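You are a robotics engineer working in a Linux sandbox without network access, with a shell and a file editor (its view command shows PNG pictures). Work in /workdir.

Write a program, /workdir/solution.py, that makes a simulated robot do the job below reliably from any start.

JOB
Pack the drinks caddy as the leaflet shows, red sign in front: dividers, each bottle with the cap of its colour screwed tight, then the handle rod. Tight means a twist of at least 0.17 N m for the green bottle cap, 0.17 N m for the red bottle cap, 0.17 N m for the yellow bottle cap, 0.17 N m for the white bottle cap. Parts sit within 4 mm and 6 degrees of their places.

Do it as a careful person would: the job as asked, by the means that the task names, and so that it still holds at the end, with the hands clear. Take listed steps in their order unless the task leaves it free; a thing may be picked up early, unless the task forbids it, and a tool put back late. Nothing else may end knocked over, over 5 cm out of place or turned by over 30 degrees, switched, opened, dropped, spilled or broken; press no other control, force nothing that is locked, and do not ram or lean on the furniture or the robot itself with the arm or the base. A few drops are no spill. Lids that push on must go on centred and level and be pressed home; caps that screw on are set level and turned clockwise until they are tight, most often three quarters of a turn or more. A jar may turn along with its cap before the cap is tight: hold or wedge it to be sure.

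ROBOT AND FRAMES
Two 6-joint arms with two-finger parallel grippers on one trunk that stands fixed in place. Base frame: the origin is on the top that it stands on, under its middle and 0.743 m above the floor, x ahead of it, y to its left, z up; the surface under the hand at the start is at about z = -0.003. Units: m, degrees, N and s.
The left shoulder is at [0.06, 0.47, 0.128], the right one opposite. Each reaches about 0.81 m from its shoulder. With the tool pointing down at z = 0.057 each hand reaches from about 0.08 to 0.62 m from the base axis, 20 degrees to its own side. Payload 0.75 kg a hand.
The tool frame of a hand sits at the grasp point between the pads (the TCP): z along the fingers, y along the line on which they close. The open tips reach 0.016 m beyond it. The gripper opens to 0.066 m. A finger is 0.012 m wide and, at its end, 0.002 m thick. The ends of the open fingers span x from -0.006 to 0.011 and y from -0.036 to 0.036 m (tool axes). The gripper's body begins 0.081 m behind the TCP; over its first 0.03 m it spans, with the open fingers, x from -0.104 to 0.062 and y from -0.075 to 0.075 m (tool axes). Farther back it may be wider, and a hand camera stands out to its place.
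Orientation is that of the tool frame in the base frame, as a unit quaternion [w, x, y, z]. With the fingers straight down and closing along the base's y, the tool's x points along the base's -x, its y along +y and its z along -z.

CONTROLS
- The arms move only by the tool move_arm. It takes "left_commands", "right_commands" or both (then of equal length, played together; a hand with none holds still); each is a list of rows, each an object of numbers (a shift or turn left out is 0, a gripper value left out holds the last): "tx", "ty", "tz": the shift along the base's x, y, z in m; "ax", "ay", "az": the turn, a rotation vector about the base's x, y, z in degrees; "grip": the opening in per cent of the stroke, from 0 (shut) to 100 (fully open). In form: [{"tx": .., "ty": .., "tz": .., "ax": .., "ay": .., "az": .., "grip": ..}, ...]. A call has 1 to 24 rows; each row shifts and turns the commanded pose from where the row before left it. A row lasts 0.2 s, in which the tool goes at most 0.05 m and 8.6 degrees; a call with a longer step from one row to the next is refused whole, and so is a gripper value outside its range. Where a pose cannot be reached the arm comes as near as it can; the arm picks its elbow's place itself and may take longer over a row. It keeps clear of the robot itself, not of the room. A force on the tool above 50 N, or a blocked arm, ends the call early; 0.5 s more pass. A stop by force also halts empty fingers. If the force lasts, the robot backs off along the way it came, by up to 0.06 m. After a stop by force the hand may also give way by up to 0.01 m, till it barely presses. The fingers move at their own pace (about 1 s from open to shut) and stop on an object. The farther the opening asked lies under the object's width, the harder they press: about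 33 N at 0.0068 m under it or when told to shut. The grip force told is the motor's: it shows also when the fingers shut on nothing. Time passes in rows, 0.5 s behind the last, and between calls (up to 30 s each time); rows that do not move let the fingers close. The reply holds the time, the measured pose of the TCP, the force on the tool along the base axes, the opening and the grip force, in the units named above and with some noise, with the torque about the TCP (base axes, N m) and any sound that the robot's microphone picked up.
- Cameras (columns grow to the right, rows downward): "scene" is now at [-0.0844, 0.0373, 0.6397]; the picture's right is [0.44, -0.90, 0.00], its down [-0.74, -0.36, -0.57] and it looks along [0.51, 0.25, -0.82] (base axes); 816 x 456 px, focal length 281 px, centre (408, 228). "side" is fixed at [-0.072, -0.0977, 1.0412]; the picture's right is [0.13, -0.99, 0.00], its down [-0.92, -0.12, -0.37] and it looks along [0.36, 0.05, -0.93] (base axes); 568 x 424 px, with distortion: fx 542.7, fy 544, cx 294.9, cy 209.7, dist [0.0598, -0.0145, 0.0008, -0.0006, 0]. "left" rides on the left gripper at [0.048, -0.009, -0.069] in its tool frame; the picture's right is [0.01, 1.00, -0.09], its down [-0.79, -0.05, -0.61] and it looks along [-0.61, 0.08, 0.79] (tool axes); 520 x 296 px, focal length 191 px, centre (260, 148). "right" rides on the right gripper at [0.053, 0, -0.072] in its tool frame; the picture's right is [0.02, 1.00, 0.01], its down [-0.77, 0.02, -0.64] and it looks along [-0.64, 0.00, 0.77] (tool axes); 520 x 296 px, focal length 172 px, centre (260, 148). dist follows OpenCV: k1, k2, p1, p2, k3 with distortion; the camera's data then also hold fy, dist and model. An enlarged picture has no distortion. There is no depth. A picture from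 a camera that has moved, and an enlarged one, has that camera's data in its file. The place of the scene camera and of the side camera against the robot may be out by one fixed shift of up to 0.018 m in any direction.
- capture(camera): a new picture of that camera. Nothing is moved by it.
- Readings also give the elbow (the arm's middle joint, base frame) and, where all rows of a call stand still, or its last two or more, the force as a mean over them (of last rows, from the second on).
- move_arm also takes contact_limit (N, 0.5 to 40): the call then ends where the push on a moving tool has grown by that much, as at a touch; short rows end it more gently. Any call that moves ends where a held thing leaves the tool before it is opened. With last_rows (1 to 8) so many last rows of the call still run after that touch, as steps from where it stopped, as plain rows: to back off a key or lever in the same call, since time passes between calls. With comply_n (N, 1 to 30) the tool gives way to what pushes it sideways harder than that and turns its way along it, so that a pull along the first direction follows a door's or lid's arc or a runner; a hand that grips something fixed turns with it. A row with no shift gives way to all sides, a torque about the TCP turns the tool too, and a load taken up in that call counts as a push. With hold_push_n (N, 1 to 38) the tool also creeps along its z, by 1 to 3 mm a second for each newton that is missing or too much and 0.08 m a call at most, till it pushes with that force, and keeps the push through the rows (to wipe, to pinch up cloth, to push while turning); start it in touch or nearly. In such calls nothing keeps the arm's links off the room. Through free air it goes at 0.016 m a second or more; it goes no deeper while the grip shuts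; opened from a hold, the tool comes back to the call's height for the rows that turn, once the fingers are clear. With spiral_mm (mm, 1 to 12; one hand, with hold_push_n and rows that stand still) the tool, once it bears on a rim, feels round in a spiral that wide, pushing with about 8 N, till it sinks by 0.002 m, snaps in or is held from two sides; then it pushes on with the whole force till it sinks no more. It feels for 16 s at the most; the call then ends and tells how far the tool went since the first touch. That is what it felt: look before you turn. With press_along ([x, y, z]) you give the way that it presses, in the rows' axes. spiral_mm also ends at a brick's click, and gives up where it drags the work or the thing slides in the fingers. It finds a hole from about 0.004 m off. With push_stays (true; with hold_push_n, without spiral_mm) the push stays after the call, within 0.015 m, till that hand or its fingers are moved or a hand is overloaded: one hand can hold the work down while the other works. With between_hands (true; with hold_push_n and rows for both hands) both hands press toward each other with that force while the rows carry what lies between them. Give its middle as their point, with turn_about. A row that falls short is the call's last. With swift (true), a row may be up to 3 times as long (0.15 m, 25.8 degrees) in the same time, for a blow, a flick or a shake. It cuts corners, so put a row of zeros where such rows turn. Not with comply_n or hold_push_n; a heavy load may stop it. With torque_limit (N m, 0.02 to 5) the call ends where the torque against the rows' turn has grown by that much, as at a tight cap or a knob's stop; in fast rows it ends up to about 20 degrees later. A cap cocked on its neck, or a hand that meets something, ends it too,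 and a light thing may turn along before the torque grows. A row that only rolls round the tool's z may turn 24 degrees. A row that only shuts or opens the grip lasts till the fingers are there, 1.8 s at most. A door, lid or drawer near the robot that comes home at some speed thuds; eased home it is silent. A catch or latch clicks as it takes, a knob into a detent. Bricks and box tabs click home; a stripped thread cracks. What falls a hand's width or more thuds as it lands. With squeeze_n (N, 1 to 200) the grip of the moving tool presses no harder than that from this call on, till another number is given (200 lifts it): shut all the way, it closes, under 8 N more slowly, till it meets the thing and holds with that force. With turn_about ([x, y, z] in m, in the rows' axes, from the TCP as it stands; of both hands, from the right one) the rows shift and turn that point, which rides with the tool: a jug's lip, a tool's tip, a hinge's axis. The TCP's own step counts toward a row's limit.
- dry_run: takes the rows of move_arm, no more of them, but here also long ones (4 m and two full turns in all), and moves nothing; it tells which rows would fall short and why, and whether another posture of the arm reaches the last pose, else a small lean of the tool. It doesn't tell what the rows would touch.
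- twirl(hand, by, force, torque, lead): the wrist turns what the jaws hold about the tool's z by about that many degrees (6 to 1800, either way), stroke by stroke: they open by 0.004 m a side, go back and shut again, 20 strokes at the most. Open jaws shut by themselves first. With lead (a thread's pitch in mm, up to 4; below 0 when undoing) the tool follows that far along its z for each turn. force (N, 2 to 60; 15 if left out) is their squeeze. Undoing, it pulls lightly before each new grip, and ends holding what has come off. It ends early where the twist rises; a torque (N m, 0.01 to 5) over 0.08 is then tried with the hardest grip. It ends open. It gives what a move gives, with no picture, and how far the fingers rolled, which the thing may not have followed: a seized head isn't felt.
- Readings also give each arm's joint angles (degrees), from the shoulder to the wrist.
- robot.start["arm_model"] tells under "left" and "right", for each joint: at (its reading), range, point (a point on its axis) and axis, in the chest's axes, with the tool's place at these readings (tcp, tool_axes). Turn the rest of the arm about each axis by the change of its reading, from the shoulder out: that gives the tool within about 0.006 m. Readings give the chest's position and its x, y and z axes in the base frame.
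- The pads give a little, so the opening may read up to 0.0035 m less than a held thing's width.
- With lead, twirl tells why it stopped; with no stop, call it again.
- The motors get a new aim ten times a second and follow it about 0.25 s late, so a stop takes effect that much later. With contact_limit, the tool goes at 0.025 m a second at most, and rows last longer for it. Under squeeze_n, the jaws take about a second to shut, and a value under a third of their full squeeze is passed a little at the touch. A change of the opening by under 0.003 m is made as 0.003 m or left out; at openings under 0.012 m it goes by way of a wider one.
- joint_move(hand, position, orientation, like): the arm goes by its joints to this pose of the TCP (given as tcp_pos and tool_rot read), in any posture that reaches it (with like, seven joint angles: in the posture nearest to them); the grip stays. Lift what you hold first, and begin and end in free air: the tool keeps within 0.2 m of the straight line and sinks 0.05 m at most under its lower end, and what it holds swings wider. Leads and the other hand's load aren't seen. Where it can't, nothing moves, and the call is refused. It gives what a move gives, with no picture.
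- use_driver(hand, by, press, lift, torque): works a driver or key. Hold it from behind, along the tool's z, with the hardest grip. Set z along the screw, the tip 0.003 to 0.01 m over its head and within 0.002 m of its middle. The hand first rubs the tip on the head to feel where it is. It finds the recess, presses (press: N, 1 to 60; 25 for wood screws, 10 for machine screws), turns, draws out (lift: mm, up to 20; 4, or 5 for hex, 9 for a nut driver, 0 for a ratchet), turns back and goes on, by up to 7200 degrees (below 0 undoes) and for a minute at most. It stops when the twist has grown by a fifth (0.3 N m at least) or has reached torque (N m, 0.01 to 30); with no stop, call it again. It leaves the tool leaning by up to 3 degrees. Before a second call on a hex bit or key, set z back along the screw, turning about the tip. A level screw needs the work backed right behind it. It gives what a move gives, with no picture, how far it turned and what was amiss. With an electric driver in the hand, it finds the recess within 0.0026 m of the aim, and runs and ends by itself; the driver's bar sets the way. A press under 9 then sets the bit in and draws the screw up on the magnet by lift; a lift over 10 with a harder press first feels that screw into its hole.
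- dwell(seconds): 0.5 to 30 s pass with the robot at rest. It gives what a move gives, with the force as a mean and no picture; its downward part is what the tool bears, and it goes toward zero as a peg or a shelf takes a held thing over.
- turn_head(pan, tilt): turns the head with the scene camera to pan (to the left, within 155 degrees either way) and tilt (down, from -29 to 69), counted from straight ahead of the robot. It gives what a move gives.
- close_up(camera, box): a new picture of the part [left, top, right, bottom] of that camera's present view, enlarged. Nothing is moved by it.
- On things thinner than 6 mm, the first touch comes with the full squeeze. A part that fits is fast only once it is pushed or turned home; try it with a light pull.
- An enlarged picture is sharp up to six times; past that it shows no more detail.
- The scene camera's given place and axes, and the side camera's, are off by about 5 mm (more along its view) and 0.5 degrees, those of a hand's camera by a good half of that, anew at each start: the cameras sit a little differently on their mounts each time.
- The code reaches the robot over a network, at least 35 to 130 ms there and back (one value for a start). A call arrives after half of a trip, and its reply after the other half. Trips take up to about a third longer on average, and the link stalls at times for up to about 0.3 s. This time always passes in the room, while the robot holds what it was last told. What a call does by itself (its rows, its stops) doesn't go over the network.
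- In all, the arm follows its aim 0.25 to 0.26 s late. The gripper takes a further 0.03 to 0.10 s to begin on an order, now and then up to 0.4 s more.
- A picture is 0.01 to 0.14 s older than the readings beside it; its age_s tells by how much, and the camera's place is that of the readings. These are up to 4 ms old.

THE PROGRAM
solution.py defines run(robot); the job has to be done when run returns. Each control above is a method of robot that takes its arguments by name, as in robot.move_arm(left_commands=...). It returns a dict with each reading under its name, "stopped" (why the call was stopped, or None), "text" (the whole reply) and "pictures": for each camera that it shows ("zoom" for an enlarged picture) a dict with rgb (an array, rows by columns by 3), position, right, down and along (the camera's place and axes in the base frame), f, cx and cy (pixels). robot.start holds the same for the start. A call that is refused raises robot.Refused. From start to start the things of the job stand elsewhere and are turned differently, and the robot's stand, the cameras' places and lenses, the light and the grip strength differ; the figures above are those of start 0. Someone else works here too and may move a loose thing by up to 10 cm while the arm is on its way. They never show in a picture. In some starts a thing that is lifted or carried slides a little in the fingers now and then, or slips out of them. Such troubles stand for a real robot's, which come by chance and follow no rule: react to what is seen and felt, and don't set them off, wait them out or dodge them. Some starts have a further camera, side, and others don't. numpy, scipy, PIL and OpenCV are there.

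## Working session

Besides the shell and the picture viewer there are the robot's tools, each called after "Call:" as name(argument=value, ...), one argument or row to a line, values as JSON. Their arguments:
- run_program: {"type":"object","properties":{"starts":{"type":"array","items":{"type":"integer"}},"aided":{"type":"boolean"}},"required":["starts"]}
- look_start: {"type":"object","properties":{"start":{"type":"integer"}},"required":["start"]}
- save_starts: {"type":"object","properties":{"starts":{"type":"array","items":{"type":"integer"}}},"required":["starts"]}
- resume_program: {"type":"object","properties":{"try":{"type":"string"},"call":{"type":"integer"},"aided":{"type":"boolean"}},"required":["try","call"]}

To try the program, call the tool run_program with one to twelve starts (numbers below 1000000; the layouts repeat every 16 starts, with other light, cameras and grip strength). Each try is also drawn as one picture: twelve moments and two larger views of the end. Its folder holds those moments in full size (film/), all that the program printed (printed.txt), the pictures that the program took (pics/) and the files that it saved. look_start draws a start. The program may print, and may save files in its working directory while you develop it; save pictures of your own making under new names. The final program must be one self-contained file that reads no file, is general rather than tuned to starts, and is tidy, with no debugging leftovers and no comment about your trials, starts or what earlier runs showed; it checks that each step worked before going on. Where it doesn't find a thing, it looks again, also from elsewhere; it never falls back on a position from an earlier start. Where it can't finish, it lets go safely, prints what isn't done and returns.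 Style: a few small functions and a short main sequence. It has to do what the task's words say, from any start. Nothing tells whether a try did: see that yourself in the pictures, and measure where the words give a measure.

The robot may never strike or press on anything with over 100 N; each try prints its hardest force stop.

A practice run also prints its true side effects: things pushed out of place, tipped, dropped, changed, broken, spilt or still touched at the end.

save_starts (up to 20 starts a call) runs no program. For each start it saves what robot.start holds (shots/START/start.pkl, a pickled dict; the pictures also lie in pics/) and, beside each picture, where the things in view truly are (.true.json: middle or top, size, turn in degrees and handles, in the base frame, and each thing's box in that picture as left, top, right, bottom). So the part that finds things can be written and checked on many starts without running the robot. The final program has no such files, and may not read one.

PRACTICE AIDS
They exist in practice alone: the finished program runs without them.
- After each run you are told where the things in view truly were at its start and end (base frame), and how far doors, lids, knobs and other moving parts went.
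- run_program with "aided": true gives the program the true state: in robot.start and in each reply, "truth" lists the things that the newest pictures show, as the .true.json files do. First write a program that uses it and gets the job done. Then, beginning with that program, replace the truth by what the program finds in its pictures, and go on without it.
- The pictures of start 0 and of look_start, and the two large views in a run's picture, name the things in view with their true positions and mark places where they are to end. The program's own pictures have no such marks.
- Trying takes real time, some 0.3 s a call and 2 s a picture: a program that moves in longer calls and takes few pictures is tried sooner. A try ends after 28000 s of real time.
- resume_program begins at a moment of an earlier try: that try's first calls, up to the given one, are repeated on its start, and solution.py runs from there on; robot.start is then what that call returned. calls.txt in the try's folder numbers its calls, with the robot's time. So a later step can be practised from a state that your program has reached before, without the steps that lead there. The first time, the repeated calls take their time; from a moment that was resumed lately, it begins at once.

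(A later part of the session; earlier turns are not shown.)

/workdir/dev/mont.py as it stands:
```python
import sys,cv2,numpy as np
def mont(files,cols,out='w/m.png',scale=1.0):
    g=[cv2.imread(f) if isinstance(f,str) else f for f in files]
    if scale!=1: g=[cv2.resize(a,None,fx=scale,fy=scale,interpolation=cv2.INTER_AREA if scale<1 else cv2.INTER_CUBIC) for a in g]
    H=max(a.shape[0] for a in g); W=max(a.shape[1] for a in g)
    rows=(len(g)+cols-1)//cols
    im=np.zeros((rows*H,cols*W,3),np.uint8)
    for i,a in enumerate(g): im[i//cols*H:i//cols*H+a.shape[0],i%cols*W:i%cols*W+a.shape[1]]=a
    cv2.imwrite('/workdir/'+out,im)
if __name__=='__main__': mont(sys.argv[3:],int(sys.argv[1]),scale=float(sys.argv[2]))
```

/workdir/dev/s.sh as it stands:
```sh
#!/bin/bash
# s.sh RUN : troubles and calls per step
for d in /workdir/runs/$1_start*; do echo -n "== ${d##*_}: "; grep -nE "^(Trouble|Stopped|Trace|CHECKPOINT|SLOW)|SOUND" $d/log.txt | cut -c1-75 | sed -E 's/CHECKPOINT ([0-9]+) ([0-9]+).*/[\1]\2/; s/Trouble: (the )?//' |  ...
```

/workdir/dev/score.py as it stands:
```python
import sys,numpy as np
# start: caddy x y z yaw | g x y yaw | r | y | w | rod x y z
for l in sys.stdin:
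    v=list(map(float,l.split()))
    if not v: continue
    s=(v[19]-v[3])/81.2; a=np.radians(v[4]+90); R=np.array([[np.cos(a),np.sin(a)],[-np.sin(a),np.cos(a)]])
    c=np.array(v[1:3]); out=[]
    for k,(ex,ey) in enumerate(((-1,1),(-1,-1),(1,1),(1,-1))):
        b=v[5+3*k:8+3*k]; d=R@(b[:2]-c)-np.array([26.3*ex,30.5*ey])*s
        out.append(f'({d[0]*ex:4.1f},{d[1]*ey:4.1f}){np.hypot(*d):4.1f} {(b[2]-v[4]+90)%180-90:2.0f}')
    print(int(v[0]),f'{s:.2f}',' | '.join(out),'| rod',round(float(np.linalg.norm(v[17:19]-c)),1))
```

Call:
run_program(
  starts=[108,109,110,111,112,113,114,115,116,117,118,119],
)

```text
start 108: the program ran to its end; ended at 2072 s after 1935 calls; force stops 0; side effects: none; picture: runs/055_start108/film.png
truly, at the start (base frame, m): drinks caddy middle [0.174, -0.051, 0.09], turned -132.0 degrees; long pale divider middle [0.232, 0.264, 0.038], turned -167.0 degrees; short dark divider middle [0.247, 0.2, 0.038], turned 51.0 degrees; cane juice bottle middle [0.44, -0.003, 0.061], turned -45.0 degrees; rose drink bottle middle [0.368, -0.081, 0.061], turned -61.0 degrees; turmeric drink bottle middle [0.431, -0.079, 0.061], turned 33.0 degrees; coconut milk bottle middle [0.373, -0.015, 0.061], turned -85.0 degrees; handle rod middle [0.217, 0.329, 0.024], turned -167.0 degrees; green bottle cap middle [0.25, 0.127, 0.015], turned -106.0 degrees; red bottle cap middle [0.285, 0.156, 0.015], turned -163.0 degrees; yellow bottle cap middle [0.346, 0.161, 0.015], turned 50.0 degrees; white bottle cap middle [0.186, 0.133, 0.015], turned -76.0 degrees; packed snack box middle [0.557, 0.25, 0.225], turned -80.0 degrees; bottle tray middle [0.403, -0.053, 0.005], turned -82.0 degrees; packed snack box middle [0.566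, 0.25, 0.171], turned -83.0 degrees; divider board middle [0.24, 0.232, 0.01], turned 13.0 degrees
truly, at the end (base frame, m): drinks caddy middle [0.177, -0.033, 0.09], turned -91.0 degrees; long pale divider middle [0.176, -0.033, 0.035], turned 89.0 degrees; short dark divider middle [0.176, -0.033, 0.035], turned -1.0 degrees; cane juice bottle middle [0.153, -0.004, 0.063], turned -94.0 degrees; rose drink bottle middle [0.154, -0.062, 0.063], turned -91.0 degrees; turmeric drink bottle middle [0.201, -0.004, 0.063], turned 88.0 degrees; coconut milk bottle middle [0.202, -0.063, 0.063], turned 86.0 degrees; handle rod middle [0.177, -0.031, 0.165], turned -91.0 degrees; green bottle cap middle [0.153, -0.004, 0.116], turned -63.0 degrees; red bottle cap middle [0.154, -0.062, 0.116], turned 143.0 degrees; yellow bottle cap middle [0.201, -0.004, 0.116], turned -61.0 degrees; white bottle cap middle [0.202, -0.063, 0.116], turned -159.0 degrees; divider board middle [0.239, 0.242, 0.01], turned 12.0 degrees

start 109: the program ran to its end; ended at 1852 s after 1747 calls; force stops 0; side effects: none; picture: runs/055_start109/film.png
truly, at the start (base frame, m): drinks caddy middle [0.257, -0.048, 0.091], turned 98.0 degrees; long pale divider middle [0.278, 0.249, 0.039], turned 148.0 degrees; short dark divider middle [0.274, 0.182, 0.039], turned 177.0 degrees; cane juice bottle middle [0.39, -0.105, 0.062], turned -160.0 degrees; rose drink bottle middle [0.472, -0.112, 0.062], turned -135.0 degrees; turmeric drink bottle middle [0.488, -0.043, 0.062], turned -39.0 degrees; coconut milk bottle middle [0.422, -0.035, 0.062], turned 1.0 degrees; handle rod middle [0.281, 0.316, 0.024], turned 177.0 degrees; green bottle cap middle [0.303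, 0.128, 0.016], turned -159.0 degrees; red bottle cap middle [0.249, 0.128, 0.016], turned -8.0 degrees; yellow bottle cap middle [0.347, 0.099, 0.016], turned -142.0 degrees; white bottle cap middle [0.2, 0.104, 0.016], turned -126.0 degrees; divider board middle [0.276, 0.216, 0.01], turned -3.0 degrees; bottle tray middle [0.438, -0.069, 0.005], turned -108.0 degrees; packed snack box middle [0.635, 0.213, 0.226], turned -83.0 degrees; packed snack box middle [0.645, 0.212, 0.171], turned -86.0 degrees
truly, at the end (base frame, m): drinks caddy middle [0.182, -0.046, 0.091], turned -89.0 degrees; long pale divider middle [0.181, -0.046, 0.036], turned 91.0 degrees; short dark divider middle [0.182, -0.046, 0.036], turned 1.0 degrees; cane juice bottle middle [0.156, -0.017, 0.064], turned -88.0 degrees; rose drink bottle middle [0.157, -0.076, 0.064], turned 93.0 degrees; turmeric drink bottle middle [0.207, -0.017, 0.064], turned 88.0 degrees; coconut milk bottle middle [0.208, -0.074, 0.064], turned -90.0 degrees; handle rod middle [0.182, -0.045, 0.167], turned 91.0 degrees; green bottle cap middle [0.156, -0.017, 0.118], turned 179.0 degrees; red bottle cap middle [0.157, -0.076, 0.118], turned -61.0 degrees; yellow bottle cap middle [0.207, -0.017, 0.118], turned -47.0 degrees; white bottle cap middle [0.208, -0.074, 0.118], turned -60.0 degrees; divider board middle [0.276, 0.217, 0.01], turned -3.0 degrees

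start 110: the program ran to its end; ended at 2155 s after 2085 calls; force stops 0; side effects: none; picture: runs/055_start110/film.png
truly, at the start (base frame, m): drinks caddy middle [0.184, -0.022, 0.094], turned -99.0 degrees; long pale divider middle [0.285, 0.261, 0.038], turned 179.0 degrees; short dark divider middle [0.29, 0.203, 0.038], turned 179.0 degrees; cane juice bottle middle [0.414, -0.181, 0.063], turned 159.0 degrees; rose drink bottle middle [0.341, -0.073, 0.063], turned 83.0 degrees; turmeric drink bottle middle [0.425, -0.095, 0.063], turned -85.0 degrees; coconut milk bottle middle [0.341, -0.164, 0.063], turned -106.0 degrees; handle rod middle [0.286, 0.332, 0.023], turned 179.0 degrees; green bottle cap middle [0.206, 0.117, 0.014], turned -13.0 degrees; red bottle cap middle [0.377, 0.108, 0.014], turned -76.0 degrees; yellow bottle cap middle [0.269, 0.105, 0.014], turned -133.0 degrees; white bottle cap middle [0.314, 0.14, 0.014], turned -108.0 degrees; leaflet middle [0.596, -0.261, 0.121], turned -90.0 degrees; divider board middle [0.285, 0.225, 0.008], turned -1.0 degrees; packed snack box middle [0.613, 0.192, 0.223], turned -93.0 degrees; bottle tray middle [0.381, -0.118, 0.001], turned -96.0 degrees
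truly, at the end (base frame, m): drinks caddy middle [0.186, -0.03, 0.094], turned -92.0 degrees; long pale divider middle [0.185, -0.03, 0.035], turned 88.0 degrees; short dark divider middle [0.186, -0.03, 0.035], turned -1.0 degrees; cane juice bottle middle [0.16, 0.003, 0.065], turned 89.0 degrees; rose drink bottle middle [0.16, -0.062, 0.065], turned -90.0 degrees; turmeric drink bottle middle [0.213, 0.001, 0.065], turned -94.0 degrees; coconut milk bottle middle [0.212, -0.06, 0.065], turned 87.0 degrees; handle rod middle [0.186, -0.03, 0.175], turned 88.0 degrees; green bottle cap middle [0.16, 0.003, 0.123], turned 46.0 degrees; red bottle cap middle [0.16, -0.062, 0.123], turned -34.0 degrees; yellow bottle cap middle [0.213, 0.001, 0.123], turned 52.0 degrees; white bottle cap middle [0.212, -0.06, 0.123], turned -49.0 degrees; divider board middle [0.285, 0.225, 0.008], turned -1.0 degrees; bottle tray middle [0.379, -0.118, 0.001], turned -96.0 degrees

start 111: the program ran to its end; ended at 30 s after 11 calls; force stops 0; side effects: none; picture: runs/055_start111/film.png
truly, at the start (base frame, m): drinks caddy middle [0.151, -0.071, 0.091], turned 95.0 degrees; long pale divider middle [0.293, 0.222, 0.035], turned 169.0 degrees; short dark divider middle [0.285, 0.14, 0.035], turned 118.0 degrees; cane juice bottle middle [0.449, -0.073, 0.059], turned 107.0 degrees; rose drink bottle middle [0.345, -0.142, 0.059], turned -42.0 degrees; turmeric drink bottle middle [0.361, -0.063, 0.059], turned 105.0 degrees; coconut milk bottle middle [0.43, -0.147, 0.059], turned 29.0 degrees; handle rod middle [0.306, 0.293, 0.019], turned -11.0 degrees; green bottle cap middle [0.158, 0.115, 0.01], turned 124.0 degrees; red bottle cap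 middle [0.285, 0.05, 0.01], turned -55.0 degrees; yellow bottle cap middle [0.247, 0.081, 0.01], turned -22.0 degrees; white bottle cap middle [0.34, 0.075, 0.01], turned 97.0 degrees; bottle tray middle [0.386, -0.114, -0.003], turned -100.0 degrees; divider board middle [0.286, 0.186, 0.004], turned -11.0 degrees; leaflet middle [0.59, -0.222, 0.127], turned -95.0 degrees; packed snack box middle [0.639, 0.139, 0.222], turned -92.0 degrees
truly, at the end (base frame, m): drinks caddy middle [0.151, -0.071, 0.091], turned 95.0 degrees; long pale divider middle [0.293, 0.222, 0.035], turned 169.0 degrees; short dark divider middle [0.285, 0.14, 0.035], turned 118.0 degrees; cane juice bottle middle [0.449, -0.073, 0.059], turned 107.0 degrees; rose drink bottle middle [0.345, -0.142, 0.059], turned -42.0 degrees; turmeric drink bottle middle [0.361, -0.063, 0.059], turned 105.0 degrees; coconut milk bottle middle [0.43, -0.147, 0.059], turned 29.0 degrees; handle rod middle [0.306, 0.293, 0.019], turned -11.0 degrees; green bottle cap middle [0.158, 0.115, 0.01], turned 124.0 degrees; red bottle cap middle [0.285, 0.05, 0.01], turned -55.0 degrees; yellow bottle cap middle [0.247, 0.081, 0.01], turned -22.0 degrees; white bottle cap middle [0.34, 0.075, 0.01], turned 97.0 degrees; divider board middle [0.286, 0.186, 0.004], turned -11.0 degrees; bottle tray middle [0.386, -0.114, -0.003], turned -100.0 degrees

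start 112: the program ran to its end; ended at 1902 s after 1769 calls; force stops 0; side effects: none; picture: runs/055_start112/film.png
truly, at the start (base frame, m): drinks caddy middle [0.231, -0.067, 0.096], turned -118.0 degrees; long pale divider middle [0.345, 0.263, 0.04], turned -127.0 degrees; short dark divider middle [0.341, 0.192, 0.04], turned 177.0 degrees; cane juice bottle middle [0.503, -0.119, 0.065], turned 55.0 degrees; rose drink bottle middle [0.494, -0.048, 0.065], turned -9.0 degrees; turmeric drink bottle middle [0.416, -0.023, 0.065], turned -97.0 degrees; coconut milk bottle middle [0.413, -0.117, 0.065], turned 61.0 degrees; handle rod middle [0.349, 0.334, 0.025], turned 177.0 degrees; green bottle cap middle [0.314, 0.108, 0.016], turned 149.0 degrees; red bottle cap middle [0.423, 0.136, 0.016], turned 68.0 degrees; yellow bottle cap middle [0.364, 0.12, 0.016], turned -163.0 degrees; white bottle cap middle [0.254, 0.117, 0.016], turned 6.0 degrees; divider board middle [0.343, 0.228, 0.01], turned -3.0 degrees; bottle tray middle [0.454, -0.08, 0.004], turned -99.0 degrees; leaflet middle [0.659, -0.225, 0.128], turned -91.0 degrees; packed snack box middle [0.689, 0.19, 0.228], turned -88.0 degrees
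truly, at the end (base frame, m): drinks caddy middle [0.191, -0.041, 0.096], turned -86.0 degrees; long pale divider middle [0.19, -0.041, 0.037], turned -86.0 degrees; short dark divider middle [0.191, -0.041, 0.037], turned -175.0 degrees; cane juice bottle middle [0.164, -0.013, 0.067], turned 92.0 degrees; rose drink bottle middle [0.168, -0.075, 0.067], turned -84.0 degrees; turmeric drink bottle middle [0.215, -0.009, 0.067], turned -89.0 degrees; coconut milk bottle middle [0.219, -0.069, 0.067], turned -89.0 degrees; handle rod middle [0.191, -0.041, 0.177], turned 94.0 degrees; green bottle cap middle [0.164, -0.013, 0.124], turned 156.0 degrees; red bottle cap middle [0.168, -0.075, 0.124], turned 123.0 degrees; yellow bottle cap middle [0.215, -0.009, 0.124], turned -159.0 degrees; white bottle cap middle [0.219, -0.069, 0.124], turned 87.0 degrees; divider board middle [0.343, 0.228, 0.01], turned -3.0 degrees; red checked towel middle [0.082, -0.682, 0.019], its own corners [[0.181, -0.636, 0.007], [0.108, -0.709, -0.002], [-0.016, -0.765, -0.002], [0.119, -0.631, 0.016]], 20% lying open

start 113: the program ran to its end; ended at 2018 s after 1966 calls; force stops 0; side effects: none; picture: runs/055_start113/film.png
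truly, at the start (base frame, m): drinks caddy middle [0.206, -0.065, 0.099], turned -76.0 degrees; long pale divider middle [0.256, 0.25, 0.041], turned -47.0 degrees; short dark divider middle [0.27, 0.174, 0.041], turned -178.0 degrees; cane juice bottle middle [0.45, -0.132, 0.066], turned -124.0 degrees; rose drink bottle middle [0.432, -0.022, 0.066], turned 8.0 degrees; turmeric drink bottle middle [0.366, -0.117, 0.066], turned 117.0 degrees; coconut milk bottle middle [0.364, -0.042, 0.066], turned -84.0 degrees; handle rod middle [0.263, 0.323, 0.025], turned -178.0 degrees; green bottle cap middle [0.308, 0.107, 0.015], turned 113.0 degrees; red bottle cap middle [0.252, 0.109, 0.015], turned -36.0 degrees; yellow bottle cap middle [0.192, 0.106, 0.015], turned 157.0 degrees; white bottle cap middle [0.374, 0.1, 0.015], turned -162.0 degrees; bottle tray middle [0.406, -0.09, 0.002], turned -82.0 degrees; divider board middle [0.268, 0.211, 0.009], turned 2.0 degrees; leaflet middle [0.633, -0.168, 0.125], turned -89.0 degrees; packed snack box middle [0.616, 0.211, 0.23], turned -96.0 degrees
truly, at the end (base frame, m): drinks caddy middle [0.174, -0.037, 0.099], turned -90.0 degrees; long pale divider middle [0.174, -0.037, 0.038], turned -90.0 degrees; short dark divider middle [0.174, -0.037, 0.038], turned 180.0 degrees; cane juice bottle middle [0.147, -0.005, 0.069], turned -93.0 degrees; rose drink bottle middle [0.147, -0.071, 0.069], turned -92.0 degrees; turmeric drink bottle middle [0.204, -0.004, 0.069], turned -92.0 degrees; coconut milk bottle middle [0.203, -0.07, 0.069], turned 90.0 degrees; handle rod middle [0.174, -0.035, 0.184], turned -90.0 degrees; green bottle cap middle [0.147, -0.005, 0.129], turned -163.0 degrees; red bottle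 cap middle [0.147, -0.071, 0.129], turned -53.0 degrees; yellow bottle cap middle [0.204, -0.004, 0.129], turned 88.0 degrees; white bottle cap middle [0.203, -0.07, 0.129], turned -2.0 degrees; divider board middle [0.268, 0.211, 0.009], turned 3.0 degrees

start 114: the program ran to its end; ended at 1906 s after 1818 calls; force stops 0; side effects: none; picture: runs/055_start114/film.png
truly, at the start (base frame, m): drinks caddy middle [0.189, -0.062, 0.089], turned -85.0 degrees; long pale divider middle [0.262, 0.282, 0.034], turned 177.0 degrees; short dark divider middle [0.264, 0.192, 0.034], turned 74.0 degrees; cane juice bottle middle [0.369, -0.019, 0.058], turned -98.0 degrees; rose drink bottle middle [0.411, -0.107, 0.058], turned -123.0 degrees; turmeric drink bottle middle [0.43, -0.035, 0.058], turned 15.0 degrees; coconut milk bottle middle [0.351, -0.1, 0.058], turned -97.0 degrees; handle rod middle [0.268, 0.336, 0.018], turned 175.0 degrees; green bottle cap middle [0.336, 0.138, 0.01], turned 173.0 degrees; red bottle cap middle [0.164, 0.118, 0.01], turned -10.0 degrees; yellow bottle cap middle [0.221, 0.127, 0.01], turned 142.0 degrees; white bottle cap middle [0.275, 0.122, 0.01], turned -66.0 degrees; divider board middle [0.258, 0.23, 0.004], turned -5.0 degrees; packed snack box middle [0.594, 0.236, 0.213], turned -81.0 degrees; bottle tray middle [0.396, -0.064, -0.003], turned -97.0 degrees; packed snack box middle [0.604, 0.236, 0.162], turned -83.0 degrees
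truly, at the end (base frame, m): drinks caddy middle [0.191, -0.035, 0.089], turned -91.0 degrees; long pale divider middle [0.19, -0.035, 0.031], turned 89.0 degrees; short dark divider middle [0.19, -0.035, 0.031], turned 179.0 degrees; cane juice bottle middle [0.165, -0.005, 0.06], turned -93.0 degrees; rose drink bottle middle [0.164, -0.066, 0.06], turned 90.0 degrees; turmeric drink bottle middle [0.218, -0.005, 0.06], turned 86.0 degrees; coconut milk bottle middle [0.217, -0.066, 0.06], turned 87.0 degrees; handle rod middle [0.191, -0.035, 0.17], turned 89.0 degrees; green bottle cap middle [0.165, -0.005, 0.117], turned -85.0 degrees; red bottle cap middle [0.164, -0.066, 0.117], turned 7.0 degrees; yellow bottle cap middle [0.218, -0.005, 0.117], turned -163.0 degrees; white bottle cap middle [0.217, -0.066, 0.117], turned -55.0 degrees; divider board middle [0.258, 0.233, 0.004], turned -5.0 degrees

start 115: the program ran to its end; ended at 2016 s after 1894 calls; force stops 0; side effects: none; picture: runs/055_start115/film.png
truly, at the start (base frame, m): drinks caddy middle [0.187, -0.064, 0.101], turned -112.0 degrees; long pale divider middle [0.318, 0.244, 0.043], turned -146.0 degrees; short dark divider middle [0.311, 0.169, 0.043], turned 75.0 degrees; cane juice bottle middle [0.458, -0.074, 0.068], turned -7.0 degrees; rose drink bottle middle [0.342, -0.13, 0.068], turned 112.0 degrees; turmeric drink bottle middle [0.363, -0.047, 0.068], turned -143.0 degrees; coconut milk bottle middle [0.428, -0.15, 0.068], turned 130.0 degrees; handle rod middle [0.31, 0.316, 0.027], turned 175.0 degrees; green bottle cap middle [0.391, 0.135, 0.017], turned -135.0 degrees; red bottle cap middle [0.207, 0.113, 0.017], turned 113.0 degrees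; yellow bottle cap middle [0.267, 0.074, 0.017], turned 172.0 degrees; white bottle cap middle [0.321, 0.09, 0.017], turned 0.0 degrees; divider board middle [0.301, 0.204, 0.011], turned -5.0 degrees; packed snack box middle [0.643, 0.174, 0.22], turned -92.0 degrees; bottle tray middle [0.403, -0.091, 0.004], turned -99.0 degrees; packed snack box middle [0.654, 0.171, 0.168], turned -95.0 degrees
truly, at the end (base frame, m): drinks caddy middle [0.19, -0.037, 0.101], turned -91.0 degrees; long pale divider middle [0.189, -0.036, 0.04], turned 89.0 degrees; short dark divider middle [0.189, -0.036, 0.04], turned -1.0 degrees; cane juice bottle middle [0.162, -0.003, 0.071], turned 88.0 degrees; rose drink bottle middle [0.161, -0.068, 0.071], turned 86.0 degrees; turmeric drink bottle middle [0.218, -0.004, 0.071], turned -94.0 degrees; coconut milk bottle middle [0.218, -0.069, 0.071], turned -94.0 degrees; handle rod middle [0.19, -0.036, 0.187], turned 89.0 degrees; green bottle cap middle [0.162, -0.003, 0.131], turned 97.0 degrees; red bottle cap middle [0.161, -0.068, 0.131], turned -123.0 degrees; yellow bottle cap middle [0.218, -0.004, 0.131], turned -44.0 degrees; white bottle cap middle [0.218, -0.069, 0.131], turned -23.0 degrees; divider board middle [0.301, 0.206, 0.011], turned -5.0 degrees

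start 116: the program ran to its end; ended at 1943 s after 1863 calls; force stops 0; side effects: none; picture: runs/055_start116/film.png
truly, at the start (base frame, m): drinks caddy middle [0.233, -0.001, 0.087], turned -91.0 degrees; long pale divider middle [0.252, 0.296, 0.036], turned -174.0 degrees; short dark divider middle [0.258, 0.23, 0.036], turned 99.0 degrees; cane juice bottle middle [0.393, -0.082, 0.058], turned 5.0 degrees; rose drink bottle middle [0.454, -0.054, 0.058], turned 38.0 degrees; turmeric drink bottle middle [0.484, 0.011, 0.058], turned -94.0 degrees; coconut milk bottle middle [0.389, 0.022, 0.058], turned -129.0 degrees; handle rod middle [0.221, 0.353, 0.019], turned -6.0 degrees; green bottle cap middle [0.201, 0.137, 0.013], turned -11.0 degrees; red bottle cap middle [0.33, 0.201, 0.013], turned -7.0 degrees; yellow bottle cap middle [0.29, 0.168, 0.013], turned -68.0 degrees; white bottle cap middle [0.248, 0.151, 0.013], turned 42.0 degrees; divider board middle [0.255, 0.263, 0.008], turned 6.0 degrees; bottle tray middle [0.425, -0.018, 0.002], turned -85.0 degrees; packed snack box middle [0.616, 0.276, 0.228], turned -68.0 degrees; packed snack box middle [0.627, 0.278, 0.17], turned -71.0 degrees
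truly, at the end (base frame, m): drinks caddy middle [0.184, -0.041, 0.087], turned -94.0 degrees; long pale divider middle [0.183, -0.041, 0.033], turned 86.0 degrees; short dark divider middle [0.183, -0.04, 0.033], turned -4.0 degrees; cane juice bottle middle [0.162, -0.012, 0.06], turned 84.0 degrees; rose drink bottle middle [0.158, -0.068, 0.06], turned -93.0 degrees; turmeric drink bottle middle [0.21, -0.015, 0.06], turned -95.0 degrees; coconut milk bottle middle [0.208, -0.072, 0.06], turned -97.0 degrees; handle rod middle [0.184, -0.041, 0.161], turned 86.0 degrees; green bottle cap middle [0.162, -0.012, 0.113], turned 166.0 degrees; red bottle cap middle [0.158, -0.068, 0.113], turned -22.0 degrees; yellow bottle cap middle [0.21, -0.015, 0.113], turned 179.0 degrees; white bottle cap middle [0.208, -0.072, 0.113], turned 127.0 degrees; divider board middle [0.254, 0.266, 0.008], turned 6.0 degrees

start 117: the program ran to its end; ended at 1979 s after 1923 calls; force stops 0; side effects: none; picture: runs/055_start117/film.png
truly, at the start (base frame, m): drinks caddy middle [0.208, -0.042, 0.082], turned -23.0 degrees; long pale divider middle [0.24, 0.285, 0.032], turned -172.0 degrees; short dark divider middle [0.255, 0.202, 0.032], turned 141.0 degrees; cane juice bottle middle [0.362, 0.011, 0.054], turned -91.0 degrees; rose drink bottle middle [0.373, -0.065, 0.054], turned -62.0 degrees; turmeric drink bottle middle [0.438, -0.001, 0.054], turned -149.0 degrees; coconut milk bottle middle [0.455, -0.089, 0.054], turned -1.0 degrees; handle rod middle [0.257, 0.332, 0.018], turned 179.0 degrees; green bottle cap middle [0.226, 0.156, 0.01], turned 124.0 degrees; red bottle cap middle [0.322, 0.122, 0.01], turned 93.0 degrees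; yellow bottle cap middle [0.173, 0.135, 0.01], turned -76.0 degrees; white bottle cap middle [0.277, 0.117, 0.01], turned 100.0 degrees; bottle tray middle [0.403, -0.032, -0.001], turned -91.0 degrees; divider board middle [0.256, 0.235, 0.004], turned -1.0 degrees; packed snack box middle [0.591, 0.257, 0.219], turned -85.0 degrees; packed snack box middle [0.601, 0.255, 0.165], turned -88.0 degrees
truly, at the end (base frame, m): drinks caddy middle [0.195, -0.067, 0.082], turned -91.0 degrees; long pale divider middle [0.194, -0.066, 0.029], turned 89.0 degrees; short dark divider middle [0.194, -0.066, 0.029], turned -1.0 degrees; cane juice bottle middle [0.173, -0.037, 0.056], turned -94.0 degrees; rose drink bottle middle [0.171, -0.093, 0.056], turned 88.0 degrees; turmeric drink bottle middle [0.218, -0.04, 0.056], turned -93.0 degrees; coconut milk bottle middle [0.218, -0.094, 0.056], turned -93.0 degrees; handle rod middle [0.195, -0.065, 0.156], turned -91.0 degrees; green bottle cap middle [0.173, -0.037, 0.108], turned 5.0 degrees; red bottle cap middle [0.171, -0.093, 0.108], turned 61.0 degrees; yellow bottle cap middle [0.218, -0.04, 0.108], turned 158.0 degrees; white bottle cap middle [0.218, -0.094, 0.108], turned 67.0 degrees; divider board middle [0.256, 0.234, 0.004], turned -1.0 degrees

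start 118: the program ran to its end; ended at 1105 s after 616 calls; force stops 0; side effects: none; picture: runs/055_start118/film.png
truly, at the start (base frame, m): drinks caddy middle [0.229, -0.027, 0.093], turned 142.0 degrees; long pale divider middle [0.324, 0.283, 0.038], turned 40.0 degrees; short dark divider middle [0.31, 0.208, 0.038], turned 179.0 degrees; cane juice bottle middle [0.417, -0.087, 0.062], turned 93.0 degrees; rose drink bottle middle [0.487, 0.006, 0.062], turned -83.0 degrees; turmeric drink bottle middle [0.429, -0.008, 0.062], turned 89.0 degrees; coconut milk bottle middle [0.484, -0.078, 0.062], turned -154.0 degrees; handle rod middle [0.311, 0.351, 0.022], turned 179.0 degrees; green bottle cap middle [0.216, 0.149, 0.013], turned -88.0 degrees; red bottle cap middle [0.27, 0.148, 0.013], turned 130.0 degrees; yellow bottle cap middle [0.394, 0.112, 0.013], turned 39.0 degrees; white bottle cap middle [0.341, 0.147, 0.013], turned -55.0 degrees; bottle tray middle [0.455, -0.045, 0.001], turned -87.0 degrees; divider board middle [0.31, 0.244, 0.007], turned -1.0 degrees; leaflet middle [0.663, -0.128, 0.13], turned -86.0 degrees; packed snack box middle [0.639, 0.24, 0.218], turned -87.0 degrees
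truly, at the end (base frame, m): drinks caddy middle [0.192, -0.04, 0.093], turned -90.0 degrees; long pale divider middle [0.192, -0.041, 0.035], turned 90.0 degrees; short dark divider middle [0.192, -0.041, 0.035], turned 180.0 degrees; cane juice bottle middle [0.165, -0.009, 0.064], turned 90.0 degrees; rose drink bottle middle [0.167, -0.076, 0.064], turned -90.0 degrees; turmeric drink bottle middle [0.218, -0.013, 0.064], turned 90.0 degrees; coconut milk bottle middle [0.539, -0.046, 0.048], turned -150.0 degrees; handle rod middle [0.312, 0.352, 0.022], turned 179.0 degrees; green bottle cap middle [0.216, 0.15, 0.013], turned -88.0 degrees; red bottle cap middle [0.27, 0.15, 0.013], turned 129.0 degrees; yellow bottle cap middle [0.393, 0.113, 0.013], turned 39.0 degrees; white bottle cap middle [0.34, 0.148, 0.013], turned -55.0 degrees; divider board middle [0.31, 0.245, 0.007], turned -1.0 degrees; packed snack box middle [0.639, 0.24, 0.218], turned -87.0 degrees; packed snack box middle [0.649, 0.238, 0.166], turned -90.0 degrees; bottle tray middle [0.455, -0.045, 0.001], turned -87.0 degrees

start 119: the program ran to its end; ended at 1864 s after 1858 calls; force stops 0; side effects: none; picture: runs/055_start119/film.png
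truly, at the start (base frame, m): drinks caddy middle [0.163, -0.04, 0.092], turned -57.0 degrees; long pale divider middle [0.249, 0.29, 0.04], turned -180.0 degrees; short dark divider middle [0.25, 0.224, 0.04], turned -180.0 degrees; cane juice bottle middle [0.417, -0.046, 0.064], turned -55.0 degrees; rose drink bottle middle [0.394, -0.103, 0.064], turned -8.0 degrees; turmeric drink bottle middle [0.332, -0.007, 0.064], turned -74.0 degrees; coconut milk bottle middle [0.317, -0.087, 0.064], turned 61.0 degrees; handle rod middle [0.249, 0.357, 0.026], turned -180.0 degrees; green bottle cap middle [0.348, 0.153, 0.018], turned 126.0 degrees; red bottle cap middle [0.297, 0.149, 0.018], turned -78.0 degrees; yellow bottle cap middle [0.146, 0.153, 0.018], turned -176.0 degrees; white bottle cap middle [0.221, 0.17, 0.018], turned -70.0 degrees; packed snack box middle [0.571, 0.265, 0.229], turned -76.0 degrees; bottle tray middle [0.366, -0.061, 0.007], turned -96.0 degrees; divider board middle [0.25, 0.257, 0.012], turned 0.0 degrees; packed snack box middle [0.581, 0.265, 0.173], turned -79.0 degrees
truly, at the end (base frame, m): drinks caddy middle [0.196, -0.023, 0.092], turned -89.0 degrees; long pale divider middle [0.196, -0.023, 0.037], turned 91.0 degrees; short dark divider middle [0.196, -0.023, 0.037], turned 1.0 degrees; cane juice bottle middle [0.172, 0.005, 0.065], turned -91.0 degrees; rose drink bottle middle [0.172, -0.051, 0.065], turned -87.0 degrees; turmeric drink bottle middle [0.221, 0.007, 0.065], turned -92.0 degrees; coconut milk bottle middle [0.223, -0.052, 0.065], turned -89.0 degrees; handle rod middle [0.197, -0.024, 0.167], turned -89.0 degrees; green bottle cap middle [0.172, 0.005, 0.119], turned 85.0 degrees; red bottle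 cap middle [0.172, -0.051, 0.119], turned -70.0 degrees; yellow bottle cap middle [0.221, 0.007, 0.119], turned 107.0 degrees; white bottle cap middle [0.223, -0.052, 0.119], turned -8.0 degrees; divider board middle [0.25, 0.26, 0.012], turned 1.0 degrees; bottle tray middle [0.366, -0.061, 0.007], turned -96.0 degrees
```

```bash
cd /workdir; cat > w/truth55.txt <<'E'
108 177 -33 90 -91 153 -4 -94 154 -62 -91 201 -4 88 202 -63 86 177 -31 165
109 182 -46 91 -89 156 -17 -88 157 -76 93 207 -17 88 208 -74 -90 182 -45 167
110 186 -30 94 -92 160 3 89 160 -62 -90 213 1 -94 212 -60 87 186 -30 175
112 191 -41 96 -86 164 -13 92 168 -75 -84 215 -9 -89 219 -69 -89 191 -41 177
113 174 -37 99 -90 147 -5 -93 147 -71 -92 204 -4 -92 203 -70 90 174 -35 184
114 191 -35 89 -91 165 -5 -93 164 -66 90 218 -5 86 217 -66 87 191 -35 170
115 190 -37 101 -91 162 -3 88 161 -68 86 218 -4 -94 218 -69 -94 190 -36 187
116 184 -41 87 -94 162 -12 84 158 -68 -93 210 -15 -95 208 -72 -97 184 -41 161
117 195 -67 82 -91 173 -37 -94 171 -93 88 218 -40 -93 218 -94 -93 195 -65 156
119 196 -23 92 -89 172 5 -91 172 -51 -87 221 7 -92 223 -52 -89 197 -24 167
E
python3 dev/score.py < w/truth55.txt; dev/s.sh 055 | sed -E 's/[0-9]+:\[[0-9]+\][0-9]+ //g'; cat runs/055_start111/log.txt | cut -c1-300; ls runs/055_start111;  sed -n '/CHECKPOINT 6/,$p' runs/055_start118/log.txt | grep -v " feed " | cut -c1-170
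```

```text
108 0.92 ( 0.2, 0.4) 0.5 -3 | (-1.8, 1.2) 2.2  0 | (-0.8, 1.2) 1.5 -1 | ( 1.2, 1.4) 1.9 -3 | rod 2.0
109 0.94 ( 0.9, 0.9) 1.3  1 | ( 0.9, 1.0) 1.4  2 | ( 0.9, 0.0) 0.9 -3 | ( 0.9,-0.1) 0.9 -1 | rod 1.0
110 1.00 ( 0.9, 1.6) 1.9  1 | (-1.4, 2.5) 2.8  2 | (-0.3, 1.5) 1.5 -2 | ( 0.8,-1.4) 1.6 -1 | rod 0.0
112 1.00 (-1.3,-0.6) 1.4 -2 | (-0.9, 1.9) 2.1  2 | (-0.1,-0.2) 0.2 -3 | (-0.3,-0.5) 0.6 -3 | rod 0.0
113 1.05 (-0.5, 0.1) 0.5 -3 | (-0.5, 2.1) 2.1 -2 | ( 2.5, 1.1) 2.7 -2 | ( 1.5, 1.1) 1.8  0 | rod 2.0
114 1.00 ( 0.3,-0.9) 0.9 -2 | ( 0.2, 1.0) 1.1  1 | ( 0.2, 0.0) 0.2 -3 | ( 0.3, 0.1) 0.3 -2 | rod 0.0
115 1.06 ( 0.7, 1.2) 1.4 -1 | ( 0.6,-0.8) 1.0 -3 | (-0.4, 1.2) 1.3 -3 | ( 0.7,-0.8) 1.1 -3 | rod 1.0
116 0.91 ( 0.0,-0.4) 0.4 -2 | ( 0.1, 1.0) 1.0  1 | ( 0.2,-0.0) 0.2 -1 | ( 2.1, 1.5) 2.6 -3 | rod 0.0
117 0.91 (-1.4, 1.8) 2.3 -3 | (-0.4,-1.4) 1.4 -1 | (-1.4,-0.4) 1.5 -2 | (-0.5,-1.2) 1.3 -2 | rod 2.0
119 0.92 (-0.8, 0.2) 0.8 -2 | ( 0.2,-0.6) 0.6  2 | ( 1.2, 1.4) 1.9 -3 | ( 2.2, 1.3) 2.6  0 | rod 1.4
== start108: 163:white bottle is not as expected. 
== start109: 227:white cap is not as expected. 
== start110: 
== start111: 3:Stopped: cannot find: caddy. Not done: turn to front (caddy), insert divi 
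== start112: 
== start113: 
== start114: 
== start115: 103:red bottle is not as expected. 160:stopped in row 6 (right hand): the held thing left the tool; t 179:stopped in row 2 (right hand): the held thing left the tool; t 
== start116: 466:rod is not centred. 
== start117: 26:caddy does not face the front. 
== start118: 154:stopped in row 4 (right hand): the held thing left the tool; t 167:white bottle is not as expected. 180:white bottle is not as expected. 193:white bottle is not as expected. 205:white bottle is not as expected. 219:white bottle is not as expected. 231:white bottle is not as expected. 243:white bottle is not as expected. 244:Stopped: giving up on the white bottle. Not done: insert bottle (white  
== start119: 151:stopped in row 5 (right hand): the held thing left the tool; t 
locate [('caddy', False)] False  54s
locate [('caddy', False)] False  43s
Stopped: cannot find: caddy. Not done: turn to front (caddy), insert divider (long divider), insert divider (short divider), insert bottle (green bottle), insert bottle (red bottle), insert bottle (yellow bottle), insert bottle (white bottle), set on (green cap), set on (red cap), set on (yellow cap
calls.txt
film
film.png
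log.txt
pics
printed.txt
solution.py
v001_find.jpg
v002_find.jpg
v003_end.jpg
CHECKPOINT 6 444 time 488.0
choose white bottle 0.75 right at [  0.     0.   125.03] z [ 0.26 -0.   -0.97] x [ 0.01 -0.97  0.26] 0.3s
choose white bottle 0.75 right at [  0.     0.   125.03] z [ 0.26 -0.   -0.97] x [ 0.01 -0.97  0.26] 0.3s
#454 v103 look right white bottle 0.54  corr [-4.25  0.72 -1.23] [ 0.83 -0.46  0.06] 1s
choose white bottle 0.81 right at [  0.     0.   125.03] z [ 0.26 -0.   -0.97] x [ 0.01 -0.97  0.26] 0.6s
#456 v104 look right white bottle 0.64  corr [-0.31 -0.91  1.88] [ 0.12 -0.09 -0.08] 2s
grip 24.8
   #464 STOP
Trouble: stopped in row 4 (right hand): the held thing left the tool; the commanded pose is now the measured one.
#476 v105 caddy [186.81 -39.49  -2.31] -89.7 moved [-0.57 -0.41  0.07] [ 0.03  0.02 -0.15] None
locate [('white bottle', False)] False  31s
locate [('white bottle', False)] False  19s
#480 v108 look right caddy 0.66  corr [5.03 1.6  1.49] [-0.1   0.39  0.05] 3s
locate [('white bottle', False)] False  21s
#484 v110 look left caddy 0.62  corr [-2.65 -4.95  1.97] [ 0.36 -1.27  0.58] 1s
locate [('white bottle', False)] False  19s
locate [('white bottle', False)] False  21s
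locate [('white bottle', True)] True  24s
choose white bottle 1.15 left at [ 0.   0.  69.1] z [-0.84  0.   -0.54] x [-0.47 -0.27  0.84] 1.5s
choose white bottle 1.15 right at [ 0.   0.  69.1] z [-0.93  0.   -0.36] x [-0.31  0.18 -0.93] 1.5s
#493 v114 look right white bottle 0.37 ALL0.39  corr [ 0.49 -3.2  -1.53] [-1.21 -1.4  -0.05] 5s
Trouble: the white bottle is not as expected.
#495 v115 caddy [186.78 -39.58  -2.2 ] -89.8 moved [-0.03 -0.09  0.11] [-0.06 -0.   -0.03] None
locate [('white bottle', False)] False  19s
locate [('white bottle', False)] False  22s
#500 v118 look right caddy 0.67  corr [ 0.07 -0.06 -0.14] [0.09 0.07 0.07] 1s
locate [('white bottle', False)] False  20s
#504 v120 look left caddy 0.62  corr [ 0.05 -0.79 -0.02] [ 0.06  0.13 -0.15] 3s
locate [('white bottle', False)] False  13s
locate [('white bottle', False)] False  26s
locate [('white bottle', True)] True  21s
choose white bottle 0.38 right at [ 0.   0.  69.1] z [-0.84  0.   -0.54] x [-0.47  0.27 -0.84] 0.5s
choose white bottle 0.38 right at [ 0.   0.  69.1] z [-0.84  0.   -0.54] x [-0.47  0.27 -0.84] 0.2s
#514 v124 look right white bottle 0.32 ALL0.44  corr [-3.08 -1.92  2.86] [-2.64 -1.12 -1.24] 2s
Trouble: the white bottle is not as expected.
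#516 v125 caddy [186.73 -39.61  -2.11] -89.8 moved [-0.05 -0.03  0.1 ] [-0.02 -0.   -0.  ] None
locate [('white bottle', False)] False  32s
locate [('white bottle', False)] False  29s
#523 v128 look right caddy 0.67  corr [0.27 0.09 0.5 ] [-0.09  0.02  0.17] 1s
locate [('white bottle', False)] False  19s
#527 v130 look left caddy 0.62  corr [-0.47  0.56 -0.01] [-0.12  0.03  0.05] 2s
locate [('white bottle', False)] False  13s
locate [('white bottle', False)] False  30s
locate [('white bottle', True)] True  21s
choose white bottle 0.38 right at [ 0.   0.  69.1] z [-0.84  0.   -0.54] x [-0.47  0.27 -0.84] 0.4s
choose white bottle 0.38 right at [ 0.   0.  69.1] z [-0.84  0.   -0.54] x [-0.47  0.27 -0.84] 0.2s
#537 v134 look right white bottle 0.32 ALL0.43  corr [-0.69 -1.95 10.35] [-2.74  0.82 -1.19] 1s
Trouble: the white bottle is not as expected.
#539 v135 caddy [186.69 -39.62  -2.02] -89.8 moved [-0.04 -0.01  0.09] [-0.01 -0.   -0.01] None
locate [('white bottle', False)] False  14s
locate [('white bottle', False)] False  11s
#546 v138 look right caddy 0.67  corr [-0.17  0.24  0.15] [-0.03  0.04 -0.15] 1s
locate [('white bottle', False)] False  9s
#550 v140 look left caddy 0.63  corr [0.05 0.07 0.41] [ 0.04 -0.02 -0.06] 1s
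locate [('white bottle', False)] False  7s
locate [('white bottle', True)] True  11s
choose white bottle -0.97 left at [ 0.   0.  69.1] z [-0.99  0.    0.16] x [ 0.14 -0.08 -0.99] 0.3s
choose white bottle 1.14 right at [ 0.   0.  69.1] z [-0.89  0.    0.45] x [-0.4  -0.79  0.47] 0.1s
#557 v144 look right white bottle 0.39 ALL0.37  corr [ -7.88   3.07 -10.8 ] [ 0.66  2.32 -0.15] 1s
Trouble: the white bottle is not as expected.
#559 v145 caddy [186.67 -39.56  -1.98] -89.8 moved [-0.02  0.06  0.04] [0.05 0.   0.01] None
locate [('white bottle', False)] False  10s
locate [('white bottle', False)] False  10s
#564 v148 look right caddy 0.67  corr [ 0.01 -0.49 -0.27] [ 0.07  0.06 -0.05] 1s
locate [('white bottle', False)] False  9s
#568 v150 look left caddy 0.62  corr [ 0.05 -0.47  0.65] [0.25 0.07 0.03] 1s
locate [('white bottle', False)] False  9s
locate [('white bottle', True)] True  12s
choose white bottle -1.19 left at [ 0.   0.  69.1] z [-0.97  0.    0.26] x [ 0.22 -0.13 -0.97] 0.2s
choose white bottle 1.13 right at [ 0.   0.  69.1] z [-0.89  0.    0.45] x [-0.4  -0.78  0.47] 0.1s
#575 v154 look right white bottle 0.45 ALL0.45  corr [-11.17   2.27  -2.52] [-0.23  1.49 -0.15] 1s
choose white bottle 1.21 right at [ 0.   0.  69.1] z [-0.89  0.    0.45] x [-0.4  -0.78  0.47] 0.1s
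#577 v155 look right white bottle 0.41 ALL0.41  corr [-2.16  9.64 -4.33] [ 0.5  -0.05 -0.1 ] 1s
Trouble: the white bottle is not as expected.
#579 v156 caddy [186.65 -39.5   -1.91] -89.7 moved [-0.02  0.06  0.06] [ 0.01 -0.    0.02] None
locate [('white bottle', False)] False  12s
locate [('white bottle', False)] False  12s
#585 v159 look right caddy 0.68  corr [11.18 -2.51  2.32] [ 0.42 -1.6   0.19] 1s
locate [('white bottle', False)] False  10s
#589 v161 look left caddy 0.63  corr [ 0.11  0.6  -0.85] [-0.26  0.1   0.05] 1s
locate [('white bottle', False)] False  9s
locate [('white bottle', True)] True  13s
choose white bottle -0.97 left at [ 0.   0.  69.1] z [-0.99  0.    0.16] x [ 0.14 -0.08 -0.99] 0.3s
choose white bottle 1.14 right at [ 0.   0.  69.1] z [-0.89  0.    0.45] x [-0.4  -0.79  0.47] 0.1s
#596 v165 look right white bottle 0.24 ALL0.25  corr [-4.36  1.59 -0.67] [ 0.9   0.12 -1.24] 1s
Trouble: the white bottle is not as expected.
#598 v166 caddy [186.6  -39.48  -1.88] -89.7 moved [-0.05  0.02  0.04] [ 0.02  0.01 -0.01] None
locate [('white bottle', False)] False  15s
locate [('white bottle', False)] False  12s
#603 v169 look right caddy 0.68  corr [-0.31  0.17 -0.01] [-0.13  0.04  0.01] 1s
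locate [('white bottle', False)] False  12s
#607 v171 look left caddy 0.62  corr [ 0.55 -0.12 -0.55] [-0.02 -0.08 -0.18] 1s
locate [('white bottle', False)] False  11s
locate [('white bottle', True)] True  16s
choose white bottle -0.97 left at [ 0.   0.  69.1] z [-0.99  0.    0.16] x [ 0.14 -0.08 -0.99] 0.3s
choose white bottle 1.14 right at [ 0.   0.  69.1] z [-0.89  0.    0.45] x [-0.4  -0.79  0.46] 0.1s
#614 v175 look right white bottle 0.39 ALL0.36  corr [ -8.55   2.8  -10.13] [0.49 2.47 0.15] 1s
Trouble: the white bottle is not as expected.
Stopped: giving up on the white bottle. Not done: insert bottle (white bottle), set on (green cap), set on (red cap), set on (yellow cap), set on (white cap), screw tight
```

```bash
cd /workdir; ls runs/055_start111/pics; python3 dev/mont.py 2 0.9 runs/055_start111/v001_find.jpg runs/055_start111/pics/000_scene.png runs/055_start118/v106*.jpg runs/055_start118/v109*.jpg runs/055_start118/v113*.jpg runs/055_start118/v155*.jpg
```

```text
000_left.json
000_left.png
000_right.json
000_right.png
000_scene.json
000_scene.png
000_side.json
000_side.png
001_zoom.json
001_zoom.png
004_zoom.json
004_zoom.png
010_scene.json
010_scene.png
011_zoom.json
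011_zoom.png
012_zoom.json
012_zoom.png
014_zoom.json
014_zoom.png
```

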